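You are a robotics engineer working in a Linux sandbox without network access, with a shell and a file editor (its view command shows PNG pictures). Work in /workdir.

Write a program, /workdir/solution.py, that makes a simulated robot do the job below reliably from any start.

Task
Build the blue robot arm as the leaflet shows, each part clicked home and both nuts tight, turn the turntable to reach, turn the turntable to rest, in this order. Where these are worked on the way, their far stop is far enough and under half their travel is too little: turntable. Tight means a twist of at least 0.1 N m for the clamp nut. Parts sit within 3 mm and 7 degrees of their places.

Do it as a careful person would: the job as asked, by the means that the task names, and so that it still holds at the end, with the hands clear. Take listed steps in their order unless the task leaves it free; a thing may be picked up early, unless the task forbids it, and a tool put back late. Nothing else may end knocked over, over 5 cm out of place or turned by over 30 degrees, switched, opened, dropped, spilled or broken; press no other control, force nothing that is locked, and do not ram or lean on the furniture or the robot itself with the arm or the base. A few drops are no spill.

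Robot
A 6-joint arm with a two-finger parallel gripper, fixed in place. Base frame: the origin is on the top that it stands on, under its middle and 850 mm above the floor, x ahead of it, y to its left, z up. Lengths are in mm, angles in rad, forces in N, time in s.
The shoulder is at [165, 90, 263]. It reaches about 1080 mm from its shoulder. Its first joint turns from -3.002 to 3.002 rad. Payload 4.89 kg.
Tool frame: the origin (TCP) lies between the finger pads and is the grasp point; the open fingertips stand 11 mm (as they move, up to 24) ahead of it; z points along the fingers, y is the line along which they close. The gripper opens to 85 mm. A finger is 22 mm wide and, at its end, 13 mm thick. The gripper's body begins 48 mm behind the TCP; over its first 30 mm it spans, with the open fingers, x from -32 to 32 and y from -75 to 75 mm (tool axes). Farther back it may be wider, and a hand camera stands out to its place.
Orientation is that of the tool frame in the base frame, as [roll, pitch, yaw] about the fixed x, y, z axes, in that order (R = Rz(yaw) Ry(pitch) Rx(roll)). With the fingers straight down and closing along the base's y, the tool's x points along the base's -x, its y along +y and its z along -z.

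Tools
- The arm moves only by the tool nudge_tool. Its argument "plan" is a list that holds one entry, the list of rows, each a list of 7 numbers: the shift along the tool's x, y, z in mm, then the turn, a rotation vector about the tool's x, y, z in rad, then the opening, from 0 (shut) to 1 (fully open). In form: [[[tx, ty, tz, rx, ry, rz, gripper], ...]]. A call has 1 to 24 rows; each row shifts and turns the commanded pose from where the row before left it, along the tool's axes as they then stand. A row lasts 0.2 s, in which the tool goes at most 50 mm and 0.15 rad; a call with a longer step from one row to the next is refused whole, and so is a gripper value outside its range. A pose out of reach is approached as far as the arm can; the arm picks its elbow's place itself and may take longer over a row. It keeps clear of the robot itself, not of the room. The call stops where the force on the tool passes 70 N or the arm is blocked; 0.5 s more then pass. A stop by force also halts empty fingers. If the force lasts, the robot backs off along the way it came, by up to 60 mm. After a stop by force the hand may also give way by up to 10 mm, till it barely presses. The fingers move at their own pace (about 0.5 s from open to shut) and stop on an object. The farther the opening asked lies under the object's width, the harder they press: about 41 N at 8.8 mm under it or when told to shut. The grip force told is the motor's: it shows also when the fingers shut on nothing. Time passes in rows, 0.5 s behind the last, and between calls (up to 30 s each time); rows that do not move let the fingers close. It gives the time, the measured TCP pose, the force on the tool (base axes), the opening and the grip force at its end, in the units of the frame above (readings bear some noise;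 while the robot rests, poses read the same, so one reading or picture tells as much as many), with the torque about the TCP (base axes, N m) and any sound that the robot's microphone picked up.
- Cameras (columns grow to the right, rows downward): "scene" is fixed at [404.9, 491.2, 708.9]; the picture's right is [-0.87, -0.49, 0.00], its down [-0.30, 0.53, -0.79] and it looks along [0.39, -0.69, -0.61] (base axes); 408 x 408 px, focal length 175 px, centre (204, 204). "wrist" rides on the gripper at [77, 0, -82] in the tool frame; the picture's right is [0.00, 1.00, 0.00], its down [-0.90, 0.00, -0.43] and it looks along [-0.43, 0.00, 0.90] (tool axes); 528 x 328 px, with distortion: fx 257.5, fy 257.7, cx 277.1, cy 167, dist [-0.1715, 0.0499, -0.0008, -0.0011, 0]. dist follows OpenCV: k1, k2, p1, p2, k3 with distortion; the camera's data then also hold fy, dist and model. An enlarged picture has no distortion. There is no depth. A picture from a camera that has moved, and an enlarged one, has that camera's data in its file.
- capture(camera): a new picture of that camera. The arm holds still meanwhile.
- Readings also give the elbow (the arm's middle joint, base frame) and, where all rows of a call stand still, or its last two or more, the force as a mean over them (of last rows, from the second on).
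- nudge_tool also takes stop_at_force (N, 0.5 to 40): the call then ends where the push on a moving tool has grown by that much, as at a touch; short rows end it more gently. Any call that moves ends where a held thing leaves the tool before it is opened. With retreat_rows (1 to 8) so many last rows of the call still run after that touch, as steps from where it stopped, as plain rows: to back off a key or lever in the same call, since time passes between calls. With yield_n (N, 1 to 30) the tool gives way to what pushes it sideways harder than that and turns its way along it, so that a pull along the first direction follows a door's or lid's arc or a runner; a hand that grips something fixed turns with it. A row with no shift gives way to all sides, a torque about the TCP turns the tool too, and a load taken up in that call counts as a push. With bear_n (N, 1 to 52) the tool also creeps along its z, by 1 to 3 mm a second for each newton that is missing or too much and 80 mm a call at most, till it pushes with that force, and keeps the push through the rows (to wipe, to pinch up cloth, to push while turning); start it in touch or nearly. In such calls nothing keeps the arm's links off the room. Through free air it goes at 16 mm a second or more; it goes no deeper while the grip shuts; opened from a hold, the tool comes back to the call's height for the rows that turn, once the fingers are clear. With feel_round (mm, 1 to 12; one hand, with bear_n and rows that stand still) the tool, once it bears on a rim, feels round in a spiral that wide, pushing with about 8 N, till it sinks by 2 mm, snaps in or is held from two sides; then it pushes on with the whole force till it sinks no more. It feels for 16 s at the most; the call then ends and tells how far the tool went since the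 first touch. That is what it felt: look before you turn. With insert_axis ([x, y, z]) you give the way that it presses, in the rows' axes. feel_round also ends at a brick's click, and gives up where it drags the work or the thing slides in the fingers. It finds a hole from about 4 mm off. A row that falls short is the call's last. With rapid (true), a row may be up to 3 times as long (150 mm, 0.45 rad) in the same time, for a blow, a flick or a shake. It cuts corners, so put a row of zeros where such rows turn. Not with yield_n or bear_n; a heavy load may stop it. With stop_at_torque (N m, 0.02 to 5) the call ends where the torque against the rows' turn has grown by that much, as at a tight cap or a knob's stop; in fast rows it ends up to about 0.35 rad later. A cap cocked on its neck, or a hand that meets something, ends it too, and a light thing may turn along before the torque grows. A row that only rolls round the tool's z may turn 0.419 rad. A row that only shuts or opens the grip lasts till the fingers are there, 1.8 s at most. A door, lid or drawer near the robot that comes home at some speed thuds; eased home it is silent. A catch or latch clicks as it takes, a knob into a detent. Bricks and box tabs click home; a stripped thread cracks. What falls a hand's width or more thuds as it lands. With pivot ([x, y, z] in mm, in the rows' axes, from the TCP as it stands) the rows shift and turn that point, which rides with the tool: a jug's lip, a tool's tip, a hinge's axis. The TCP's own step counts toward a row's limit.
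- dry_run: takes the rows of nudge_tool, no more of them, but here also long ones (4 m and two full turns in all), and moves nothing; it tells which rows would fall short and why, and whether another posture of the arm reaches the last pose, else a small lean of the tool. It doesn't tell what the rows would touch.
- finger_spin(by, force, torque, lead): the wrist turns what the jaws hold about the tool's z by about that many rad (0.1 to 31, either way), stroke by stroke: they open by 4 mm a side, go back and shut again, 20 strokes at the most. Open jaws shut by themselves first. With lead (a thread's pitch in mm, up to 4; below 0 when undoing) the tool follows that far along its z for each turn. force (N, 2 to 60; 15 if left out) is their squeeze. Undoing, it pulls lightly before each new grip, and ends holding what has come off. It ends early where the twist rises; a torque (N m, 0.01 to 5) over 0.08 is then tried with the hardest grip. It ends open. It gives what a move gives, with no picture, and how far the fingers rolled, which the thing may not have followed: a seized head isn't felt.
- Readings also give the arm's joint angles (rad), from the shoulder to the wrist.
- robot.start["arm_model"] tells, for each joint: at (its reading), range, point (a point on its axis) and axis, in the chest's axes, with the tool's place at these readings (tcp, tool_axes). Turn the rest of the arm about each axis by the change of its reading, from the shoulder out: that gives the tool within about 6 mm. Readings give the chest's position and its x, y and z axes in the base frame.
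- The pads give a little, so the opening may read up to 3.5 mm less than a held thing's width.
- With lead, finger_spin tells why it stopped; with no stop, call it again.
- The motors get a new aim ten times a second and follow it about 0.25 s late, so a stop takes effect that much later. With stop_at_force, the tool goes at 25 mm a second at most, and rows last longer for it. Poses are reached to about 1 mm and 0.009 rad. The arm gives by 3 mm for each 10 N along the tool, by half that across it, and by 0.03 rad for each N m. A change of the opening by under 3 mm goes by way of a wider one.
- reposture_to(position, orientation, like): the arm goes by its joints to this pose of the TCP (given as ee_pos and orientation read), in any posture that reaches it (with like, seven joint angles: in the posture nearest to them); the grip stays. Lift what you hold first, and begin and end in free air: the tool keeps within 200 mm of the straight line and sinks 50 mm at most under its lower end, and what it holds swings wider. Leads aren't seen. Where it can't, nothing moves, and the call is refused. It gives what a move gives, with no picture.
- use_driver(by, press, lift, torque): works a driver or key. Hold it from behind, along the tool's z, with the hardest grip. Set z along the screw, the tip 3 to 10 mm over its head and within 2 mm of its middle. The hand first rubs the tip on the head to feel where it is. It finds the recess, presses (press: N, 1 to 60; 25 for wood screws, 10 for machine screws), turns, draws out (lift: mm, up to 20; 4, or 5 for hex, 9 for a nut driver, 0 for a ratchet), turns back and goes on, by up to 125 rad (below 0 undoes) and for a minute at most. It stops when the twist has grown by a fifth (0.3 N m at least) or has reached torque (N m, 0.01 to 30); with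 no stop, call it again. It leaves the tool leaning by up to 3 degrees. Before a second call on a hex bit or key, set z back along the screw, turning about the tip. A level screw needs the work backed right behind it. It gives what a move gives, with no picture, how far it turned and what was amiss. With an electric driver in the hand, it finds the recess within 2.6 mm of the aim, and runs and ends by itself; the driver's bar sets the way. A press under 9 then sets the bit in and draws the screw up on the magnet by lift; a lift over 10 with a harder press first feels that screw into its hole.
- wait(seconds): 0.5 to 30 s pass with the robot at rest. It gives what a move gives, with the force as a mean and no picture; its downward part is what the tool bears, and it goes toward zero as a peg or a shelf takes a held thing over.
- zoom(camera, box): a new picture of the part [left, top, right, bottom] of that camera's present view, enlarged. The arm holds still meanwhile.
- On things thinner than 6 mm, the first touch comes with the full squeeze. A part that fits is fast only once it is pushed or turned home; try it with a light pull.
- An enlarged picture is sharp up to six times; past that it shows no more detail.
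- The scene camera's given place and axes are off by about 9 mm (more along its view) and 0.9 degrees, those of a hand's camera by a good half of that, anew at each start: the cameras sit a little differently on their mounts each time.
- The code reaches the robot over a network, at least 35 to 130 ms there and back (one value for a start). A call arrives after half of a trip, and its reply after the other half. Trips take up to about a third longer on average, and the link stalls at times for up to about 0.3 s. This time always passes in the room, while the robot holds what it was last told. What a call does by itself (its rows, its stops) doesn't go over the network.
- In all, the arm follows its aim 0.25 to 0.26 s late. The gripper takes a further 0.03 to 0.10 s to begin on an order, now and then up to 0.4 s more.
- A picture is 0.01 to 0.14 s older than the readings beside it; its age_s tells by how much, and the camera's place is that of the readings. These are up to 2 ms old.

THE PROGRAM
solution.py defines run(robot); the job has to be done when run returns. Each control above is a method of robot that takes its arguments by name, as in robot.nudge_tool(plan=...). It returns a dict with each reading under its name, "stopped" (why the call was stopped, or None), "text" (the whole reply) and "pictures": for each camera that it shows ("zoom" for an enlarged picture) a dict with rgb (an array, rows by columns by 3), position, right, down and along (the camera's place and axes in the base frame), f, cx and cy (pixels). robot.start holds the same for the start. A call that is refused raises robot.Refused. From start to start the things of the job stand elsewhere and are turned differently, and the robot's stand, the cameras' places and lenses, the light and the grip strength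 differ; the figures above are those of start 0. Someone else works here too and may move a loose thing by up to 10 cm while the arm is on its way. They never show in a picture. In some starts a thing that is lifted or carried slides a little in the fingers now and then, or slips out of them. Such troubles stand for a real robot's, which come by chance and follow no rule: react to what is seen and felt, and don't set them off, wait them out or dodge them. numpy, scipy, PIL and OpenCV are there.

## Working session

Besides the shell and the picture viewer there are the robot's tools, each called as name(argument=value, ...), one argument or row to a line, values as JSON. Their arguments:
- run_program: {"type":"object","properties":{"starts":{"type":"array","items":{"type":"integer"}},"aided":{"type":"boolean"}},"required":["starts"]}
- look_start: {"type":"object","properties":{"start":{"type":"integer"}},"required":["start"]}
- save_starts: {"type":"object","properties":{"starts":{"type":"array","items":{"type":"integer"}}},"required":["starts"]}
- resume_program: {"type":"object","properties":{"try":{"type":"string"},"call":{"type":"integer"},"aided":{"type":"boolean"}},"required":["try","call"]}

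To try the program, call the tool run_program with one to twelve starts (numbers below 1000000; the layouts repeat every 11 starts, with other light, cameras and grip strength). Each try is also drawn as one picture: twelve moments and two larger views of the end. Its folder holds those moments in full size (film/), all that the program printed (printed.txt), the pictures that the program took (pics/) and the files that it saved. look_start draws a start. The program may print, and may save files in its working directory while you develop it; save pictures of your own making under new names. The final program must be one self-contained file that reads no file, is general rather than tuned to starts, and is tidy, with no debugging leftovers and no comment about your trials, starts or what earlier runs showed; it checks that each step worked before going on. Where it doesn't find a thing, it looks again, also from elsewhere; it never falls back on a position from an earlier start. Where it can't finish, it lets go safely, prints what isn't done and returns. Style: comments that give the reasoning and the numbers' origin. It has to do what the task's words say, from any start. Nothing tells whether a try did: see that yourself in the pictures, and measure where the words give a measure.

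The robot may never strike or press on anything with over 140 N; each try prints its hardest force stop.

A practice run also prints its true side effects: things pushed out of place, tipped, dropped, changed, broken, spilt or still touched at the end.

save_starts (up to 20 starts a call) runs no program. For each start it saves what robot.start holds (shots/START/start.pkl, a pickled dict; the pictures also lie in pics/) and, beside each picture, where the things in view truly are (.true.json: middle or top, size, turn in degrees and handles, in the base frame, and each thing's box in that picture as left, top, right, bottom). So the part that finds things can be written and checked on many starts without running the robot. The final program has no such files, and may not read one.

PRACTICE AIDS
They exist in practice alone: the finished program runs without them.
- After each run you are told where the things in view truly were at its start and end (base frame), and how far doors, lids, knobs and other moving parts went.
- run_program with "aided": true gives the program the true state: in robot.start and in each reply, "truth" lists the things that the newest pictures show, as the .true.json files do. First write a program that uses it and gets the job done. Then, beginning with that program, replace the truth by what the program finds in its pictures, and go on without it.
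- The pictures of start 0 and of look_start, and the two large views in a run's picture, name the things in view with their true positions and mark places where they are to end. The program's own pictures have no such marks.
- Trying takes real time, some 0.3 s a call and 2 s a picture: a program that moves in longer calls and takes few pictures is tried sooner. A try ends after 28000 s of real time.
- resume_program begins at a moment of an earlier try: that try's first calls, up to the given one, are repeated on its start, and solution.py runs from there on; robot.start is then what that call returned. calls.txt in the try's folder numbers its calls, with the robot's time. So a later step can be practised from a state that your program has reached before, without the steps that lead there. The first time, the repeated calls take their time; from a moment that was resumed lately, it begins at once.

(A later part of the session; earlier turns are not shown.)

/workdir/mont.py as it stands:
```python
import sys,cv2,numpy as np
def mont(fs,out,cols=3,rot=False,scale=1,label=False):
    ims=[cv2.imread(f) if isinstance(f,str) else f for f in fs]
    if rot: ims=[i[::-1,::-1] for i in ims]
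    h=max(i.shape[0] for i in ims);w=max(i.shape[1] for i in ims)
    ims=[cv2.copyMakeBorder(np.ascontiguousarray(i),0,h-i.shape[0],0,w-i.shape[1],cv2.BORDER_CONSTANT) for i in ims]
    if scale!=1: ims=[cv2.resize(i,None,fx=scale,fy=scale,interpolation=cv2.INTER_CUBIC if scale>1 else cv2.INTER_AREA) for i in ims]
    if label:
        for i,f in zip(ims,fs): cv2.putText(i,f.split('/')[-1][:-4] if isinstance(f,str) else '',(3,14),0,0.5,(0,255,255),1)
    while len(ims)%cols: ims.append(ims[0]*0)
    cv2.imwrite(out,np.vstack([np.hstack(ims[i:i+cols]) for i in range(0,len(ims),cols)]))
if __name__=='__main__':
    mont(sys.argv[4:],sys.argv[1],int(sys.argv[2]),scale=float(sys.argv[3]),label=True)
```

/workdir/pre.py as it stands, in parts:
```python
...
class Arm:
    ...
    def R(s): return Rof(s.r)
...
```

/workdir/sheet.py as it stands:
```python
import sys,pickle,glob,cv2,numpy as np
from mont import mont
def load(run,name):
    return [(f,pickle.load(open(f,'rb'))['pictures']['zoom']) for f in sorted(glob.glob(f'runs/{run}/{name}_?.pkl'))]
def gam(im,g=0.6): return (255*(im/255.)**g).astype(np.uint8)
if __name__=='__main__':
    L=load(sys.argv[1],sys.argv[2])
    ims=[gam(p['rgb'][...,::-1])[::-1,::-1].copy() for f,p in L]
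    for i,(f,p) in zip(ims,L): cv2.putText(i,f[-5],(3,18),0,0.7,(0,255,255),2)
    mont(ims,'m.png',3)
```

```bash
mkdir -p /workdir/src; cd /workdir; cat > src/a_head.py <<'E'
"""Builds the kit's robot arm as its leaflet shows, then turns it to REACH and back to REST.

Lengths are in mm, angles in rad, forces in N. A pose is a 4 x 4 matrix.
"""
import itertools

import cv2
import numpy as np
from scipy.spatial import ConvexHull
from scipy.spatial.transform import Rotation

X, Y, Z = np.eye(3)


# ---------------------------------------------------------------- poses

def unit(v):
    v = np.asarray(v, float)
    return v / np.maximum(np.linalg.norm(v, axis=-1, keepdims=True), 1e-12)


def pose(position=(0, 0, 0), turn=(0, 0, 0)):
    """A pose from a position and a rotation vector or matrix."""
    T = np.eye(4)
    turn = np.asarray(turn, float)
    T[:3, :3] = turn if turn.ndim == 2 else cv2.Rodrigues(turn)[0]
    T[:3, 3] = position
    return T


def axes(z, x):
    """The rotation matrix with this z axis whose x axis is nearest to x."""
    z = unit(z)
    x = unit(x - z * np.dot(x, z))
    return np.column_stack([x, np.cross(z, x), z])


def inv(T):
    return pose(-T[:3, :3].T @ T[:3, 3], T[:3, :3].T)


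def apply(T, points):
    return np.asarray(points, float) @ T[:3, :3].T + T[:3, 3]


def rotvec(R):
    return Rotation.from_matrix(R[:3, :3]).as_rotvec()


def shifted(T, by):
    return pose(by) @ T


def about(point, turn):
    """The motion that turns things about this point."""
    return pose(point, turn) @ pose(-np.asarray(point, float))


def gap(A, B, point=(0, 0, 0)):
    """How far two poses of a thing are apart, at this point of it: (mm, rad)."""
    return np.linalg.norm(apply(A, point) - apply(B, point)), np.linalg.norm(rotvec(inv(A) @ B))


def angle(a, b):
    return np.arccos(np.clip(np.dot(unit(a), unit(b)), -1, 1))


def heading(v):
    return np.arctan2(v[1], v[0])


def wrap(a):
    return (a + np.pi) % (2 * np.pi) - np.pi


def level(a):
    """The level unit vector with this heading."""
    return np.array([np.cos(a), np.sin(a), 0.0])


E
cat > src/b_solid.py <<'E'
# ---------------------------------------------------------------- solids

class Piece:
    """A convex piece of a solid: its corners, colour and the radius that its edges are rounded by.

    A piece of colour "hole" stands for the mouth of a bore: it is seen, but cannot be touched.
    """

    def __init__(self, corners, colour, radius=0.3):
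        self.corners, self.colour, self.radius = np.array(corners, float), colour, radius

    def moved(self, T):
        return Piece(apply(T, self.corners), self.colour, self.radius)

    def faces_and_edges(self):
        hull = ConvexHull(self.corners)
        planes = hull.equations
        edges = []
        for i, (simplex, neighbours) in enumerate(zip(hull.simplices, hull.neighbors)):
            for k, j in enumerate(neighbours):
                if j > i and planes[i, :3] @ planes[j, :3] < 0.9999:
                    edges.append((*np.delete(simplex, k), planes[i, :3], planes[j, :3]))
        first = np.unique(planes.round(4) + 0.0, axis=0, return_index=True)[1]
        return planes[first], edges, self.corners[hull.simplices]


def box(x, y, z, colour, radius=0.3):
    return Piece(list(itertools.product(x, y, z)), colour, radius)


def prism(outline, span, colour, axis=2, radius=0.3):
    """An outline in the two other axes, drawn out over span along this axis."""
    return Piece([np.insert(np.array(p, float), axis, h) for p in outline for h in span], colour, radius)


def cylinder(centre, r, span, colour, axis=2, radius=0.2, sides=20):
    a = np.arange(sides) * 2 * np.pi / sides
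    r = r * 2 / (1 + np.cos(np.pi / sides))       # the polygon straddles the circle
    return prism(np.add(centre, r * np.column_stack([np.cos(a), np.sin(a)])), span, colour, axis, radius)


def tenon(x, y, z, colour, chamfer=1.5, rise=2.5):
    """A box whose top is chamfered all round."""
    top = [(x[0] + chamfer, x[1] - chamfer), (y[0] + chamfer, y[1] - chamfer), (z[1],)]
    return Piece(list(itertools.product(x, y, (z[0], z[1] - rise))) + list(itertools.product(*top)), colour)


class Solid:
    """A union of convex pieces, with points along its edges (to see it by) and on its skin (to touch it by)."""

    def __init__(self, pieces, spacing=1.5):
        self.pieces = pieces
        planes, rows, triangles = [], [], []
        for k, piece in enumerate(pieces):
            faces, edges, facets = piece.faces_and_edges()
            planes.append(faces)
            if piece.colour != "hole":
                triangles.extend(facets)
            for i, j, n1, n2 in edges:
                a, b = piece.corners[i], piece.corners[j]
                length = np.linalg.norm(b - a)
                count = max(1, int(length / spacing))
                for t in (np.arange(count) + 0.5) / count:
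                    rows.append([*(a + t * (b - a)), *(b - a) / length, *n1, *n2, piece.radius, k, i, j, t])
        self.starts = np.cumsum([0] + [len(p) for p in planes[:-1]])
        self.planes = np.vstack(planes).astype(np.float32)
        self.owner = np.repeat(np.arange(len(pieces)), [len(p) for p in planes])
        self.colours = np.array([COLOURS.index(p.colour) for p in pieces])
        self.corners = np.vstack([p.corners for p in pieces])
        self.low, self.high = self.corners.min(0), self.corners.max(0)
        self.centre = (self.low + self.high) / 2
        self.reach = np.linalg.norm(self.corners - self.centre, axis=1).max()
        rows = np.array(rows)
        self.edges = rows[self.distance(rows[:, :3]) > -0.05]
        self.triangles = np.array(triangles)
        self._skin = None

    @property
    def skin(self):
        """Points about 2 mm apart all over the surface."""
        if self._skin is None:
            points = []
            for a, b, c in self.triangles:
                n = int(max(np.linalg.norm(b - a), np.linalg.norm(c - a), np.linalg.norm(c - b)) / 2) + 1
                u, v = np.nonzero(np.add.outer(np.arange(n + 1), np.arange(n + 1)) <= n)
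                points.append(a + np.outer(u / n, b - a) + np.outer(v / n, c - a))
            points = np.vstack(points)
            points = points[np.unique(np.floor(points / 1.5 + 0.123), axis=0, return_index=True)[1]]
            points = np.vstack([points[self.distance(points) > -0.05], self.corners])
            self._skin = points
        return self._skin

    def distance(self, points):
        """From the surface, below 0 inside; near edges it is a little less than the true one."""
        heights = np.asarray(points, np.float32) @ self.planes[:, :3].T + self.planes[:, 3]
        return np.maximum.reduceat(heights, self.starts, axis=1).min(1)

    def cast(self, origin, rays, shrink=0.0):
        """Where unit rays from origin first meet the solid: their length (inf for a miss) and the face's number."""
        height = (self.planes[:, :3] @ origin + self.planes[:, 3] + shrink).astype(np.float32)
        slope = self.planes[:, :3] @ rays.T.astype(np.float32)
        slope[slope == 0] = 1e-9
        t = -height[:, None] / slope
        entering = np.where(slope < 0, t, np.float32(0))
        enter = np.maximum.reduceat(entering, self.starts)
        leave = np.minimum.reduceat(np.where(slope < 0, np.float32(np.inf), t), self.starts)
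        enter[(enter > leave) | (enter <= 0)] = np.inf
        length = enter.min(0)
        face = np.argmax((entering == length) & (self.owner[:, None] == enter.argmin(0)), axis=0)
        return length, face


E
cat > dev_ortho.py <<'E'
import sys,pickle,glob,cv2,numpy as np
from scipy.spatial.transform import Rotation as Rot
from sheet import load,gam
from mont import mont
HE=np.array([0.5373,2.7607,-2.9891,-.0021,.0113,.0078])
def cam(p):
    C=np.column_stack([p['right'],p['down'],p['along']])
    return p['position']+C@HE[:3], C@Rot.from_rotvec(HE[3:]).as_matrix()
def ortho(p,o,ex,ey,rx,ry,s=6):
    c,C=cam(p)
    xs=np.arange(rx[0],rx[1],1/s); ys=np.arange(ry[1],ry[0],-1/s)
    W=np.array(o,float)+xs[None,:,None]*np.array(ex)+ys[:,None,None]*np.array(ey)
    d=(W-c)@C
    im=cv2.remap(gam(p['rgb'][...,::-1]),(p['cx']+p['f']*d[...,0]/d[...,2]).astype('f'),(p['cy']+p['f']*d[...,1]/d[...,2]).astype('f'),cv2.INTER_LINEAR)
    g=im.copy()
    for x in range(int(np.ceil(rx[0]/10))*10,int(rx[1]),10):
        u=int((x-rx[0])*s); cv2.line(g,(u,0),(u,999),(0,255,255),1); cv2.putText(im,str(x),(u+2,12),0,.4,(0,0,255),1);cv2.putText(g,str(x),(u+2,12),0,.4,(0,0,255),1)
    for y in range(int(np.ceil(ry[0]/10))*10,int(ry[1]),10):
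        v=int((ry[1]-y)*s); cv2.line(g,(0,v),(1999,v),(0,255,255),1); cv2.putText(im,str(y),(2,v-2),0,.4,(0,0,255),1);cv2.putText(g,str(y),(2,v-2),0,.4,(0,0,255),1)
    return cv2.addWeighted(im,.6,g,.4,0)
def V(n,i): return pickle.load(open(f'runs/006_start0/{n}_{i}.pkl','rb'))['pictures']['zoom']
def lv(a): a=np.radians(a); return np.array([np.cos(a),np.sin(a),0])
Z=np.array([0,0,1.])
E
python3 - <<'E'
import sys; sys.path.insert(0,'/workdir')
from dev_ortho import *
import os; os.chdir('/workdir')
def tri(n,obs):
    A=np.zeros((3,3));b=np.zeros(3)
    for i,u,v in obs:
        p=V(n,i);c,C=cam(p);u=527-u%528;v=327-v%328
        d=C@[(u-p['cx'])/p['f'],(v-p['cy'])/p['f'],1];d/=np.linalg.norm(d);M=np.eye(3)-np.outer(d,d);A+=M;b+=M@c
    return np.linalg.solve(A,b).round(1)
print('stud top',tri('tt',[(4,196,497),(7,137,706),(6,1172,492),(3,1399,259)]),tri('tt',[(4,213,339),(7,413,703),(3,1178,66)]))
print('post top',tri('tt',[(4,202,556),(7,143,756),(6,1181,526)]))
print('tri tip',tri('tt',[(7,91,857),(8,683,741),(6,1195,640),(3,1475,308)]))
print('wall',tri('tt',[(4,325,557),(7,179,853),(5,853,607),(6,1292,585)]))
print('hold',tri('bh',[(3,113,1124),(5,1240,1014)]),tri('bh',[(3,221,1039),(5,1395,1014)]),tri('bh',[(3,386,1170),(5,1406,1250)]),'dots',tri('bh',[(3,215,1135),(5,1317,1096)]),tri('bh',[(3,280,1192),(5,1317,1187)]),'screw',tri('bh',[(3,121,1163),(5,1225,1057),(4,708,1109)]))
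print('cs',tri('cs',[(3,218,736),(5,1230,712)]),tri('cs',[(3,369,863),(5,1395,926)]),'screw',tri('cs',[(3,264,721),(5,1443,732),(4,889,779)]))
ims=[ortho(V('tt',5),[869,205,74],lv(0),lv(90),(-50,50),(-50,50),5),ortho(V('cs',5),[869,205,18],lv(0),lv(90),(40,140),(-70,30),5),ortho(V('bh',5),[869,205,18],lv(0),lv(90),(40,140),(-30,70),5),
ortho(V('claw_plate812',5),[812,56,20],lv(3),lv(93),(-42,42),(-40,40),6),ortho(V('claw_finger744',4),[744,-17,19],lv(-4),lv(86),(-42,42),(-40,40),6),ortho(V('elbow_servo601',4),[601,-9,26],lv(-5),lv(85),(-35,35),(-35,35),7)]
mont(ims,'m.png',3)
E
```

```text
stud top [834.7 220.5 103.8] [902.7 220.5 103.5]
post top [834.5 220.4  88.7]
tri tip [821.5 204.3  69.5]
wall [844.9 194.   78.7]
hold [996.8 255.3  16.8] [996.4 217.4  17.2] [937.  217.   17.6] dots [978.8 236.5   9. ] [954.8 236.4   9. ] screw [989.7 259.6   9.5]
cs [957.2 191.7  76.9] [940.2 160.5   6.9] screw [990.3 148.2   8.6]
```

View /workdir/m.png

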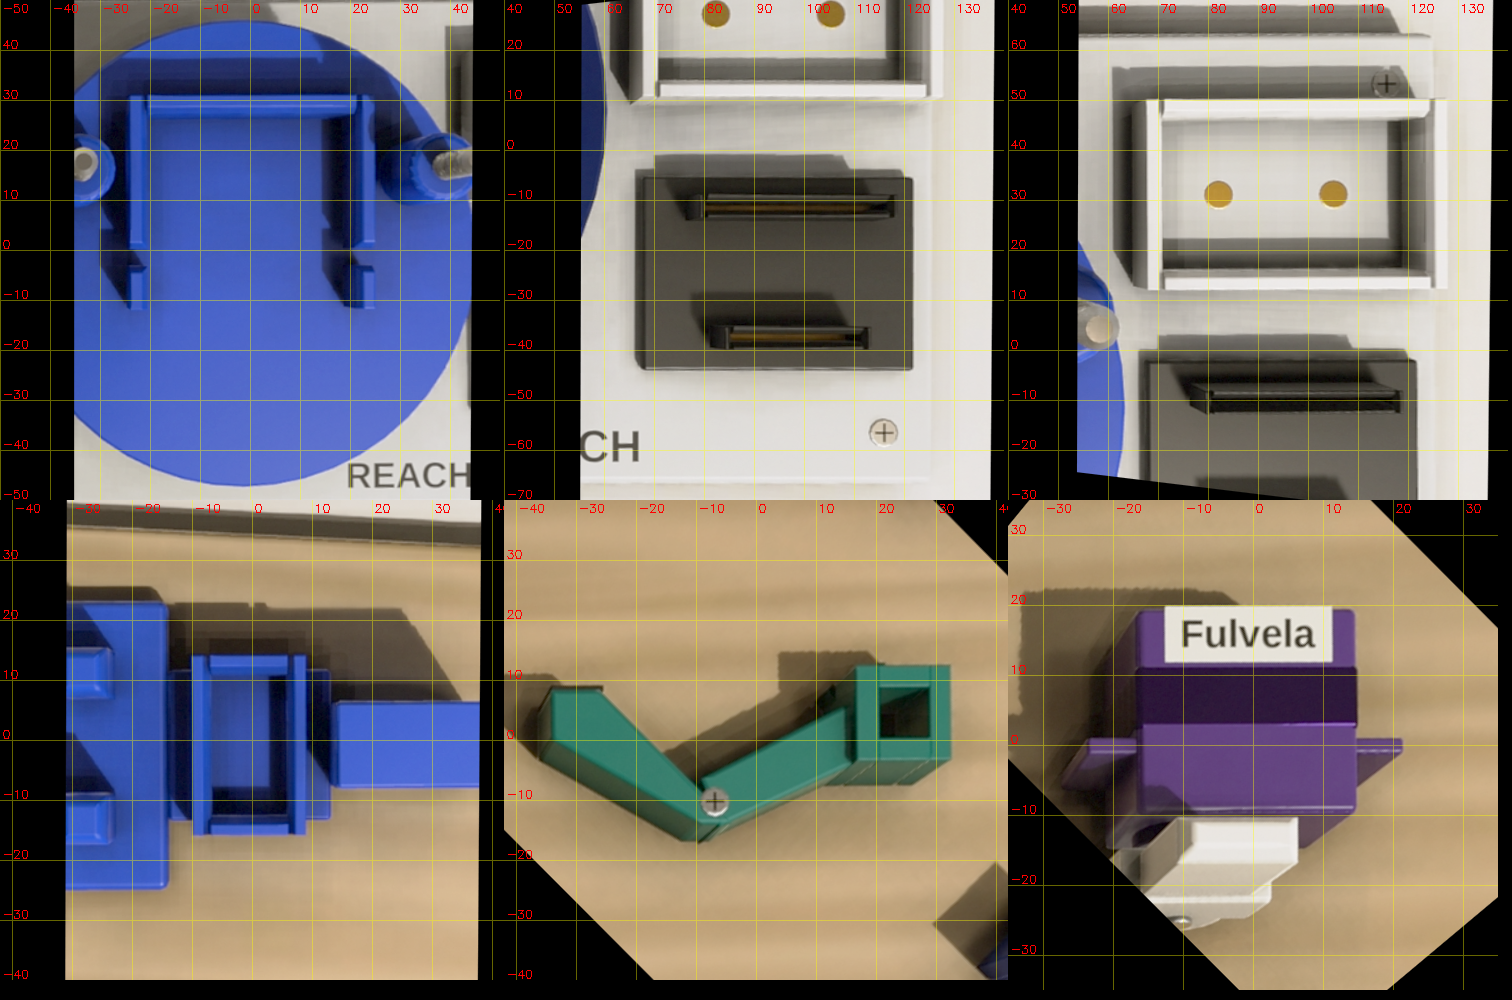

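```bash
cd /workdir; python3 - <<'E'
from dev_ortho import *
def best(n,d):
    L=[p for f,p in load('006_start0',n)]
    d=np.array(d)/np.linalg.norm(d)
    return max(L,key=lambda p:p['along']@d)
def side(n,c,yaw,off,rx,ry,s,ez=Z):
    ex=lv(yaw);ey=lv(yaw+90)
    return ortho(best(n,ey*.8-Z*.6),np.array(c)+ey*off,ex,ez,rx,ry,s)
def top(n,c,yaw,rx,ry,s): return ortho(best(n,-Z),c,lv(yaw),lv(yaw+90),rx,ry,s)
ims=[side('elbow_servo601',[601,-9,9],-5,-21,(-35,35),(-5,40),7),side('elbow_servo601',[601,-9,9],85,-16,(-35,35),(-5,40),7),side('claw_servo707',[707,113,1],-66,-6,(-30,30),(-5,35),8),
side('claw_plate812',[812,56,9],3,-7,(-42,42),(-15,35),6),side('forearm661',[661,-100,1],179,-7,(-65,65),(-15,50),4),side('servo_clip467',[467,-48,1],9,-7,(-35,35),(-5,40),7),
side('control_board996',[996,20,1],-62,-18,(-35,35),(-5,40),7),top('control_board996',[996,20,10],-62,(-35,35),(-22,22),7),side('clamp_nut541',[541,5,9],0,0,(-25,25),(-10,20),10),
top('upper_arm486',[486,73,19],-27,(-30,30),(-60,60),4).transpose(1,0,2)[::-1],side('upper_arm486',[486,73,1],63,-22,(-65,65),(-15,55),4),top('clamp_bar700',[700,71,17],-3,(-48,48),(-25,25),5)]
ims[9]=top('upper_arm486',[486,73,19],63,(-65,65),(-35,35),4)
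mont(ims,'m.png',3)
E
```

```text
(no output)
```

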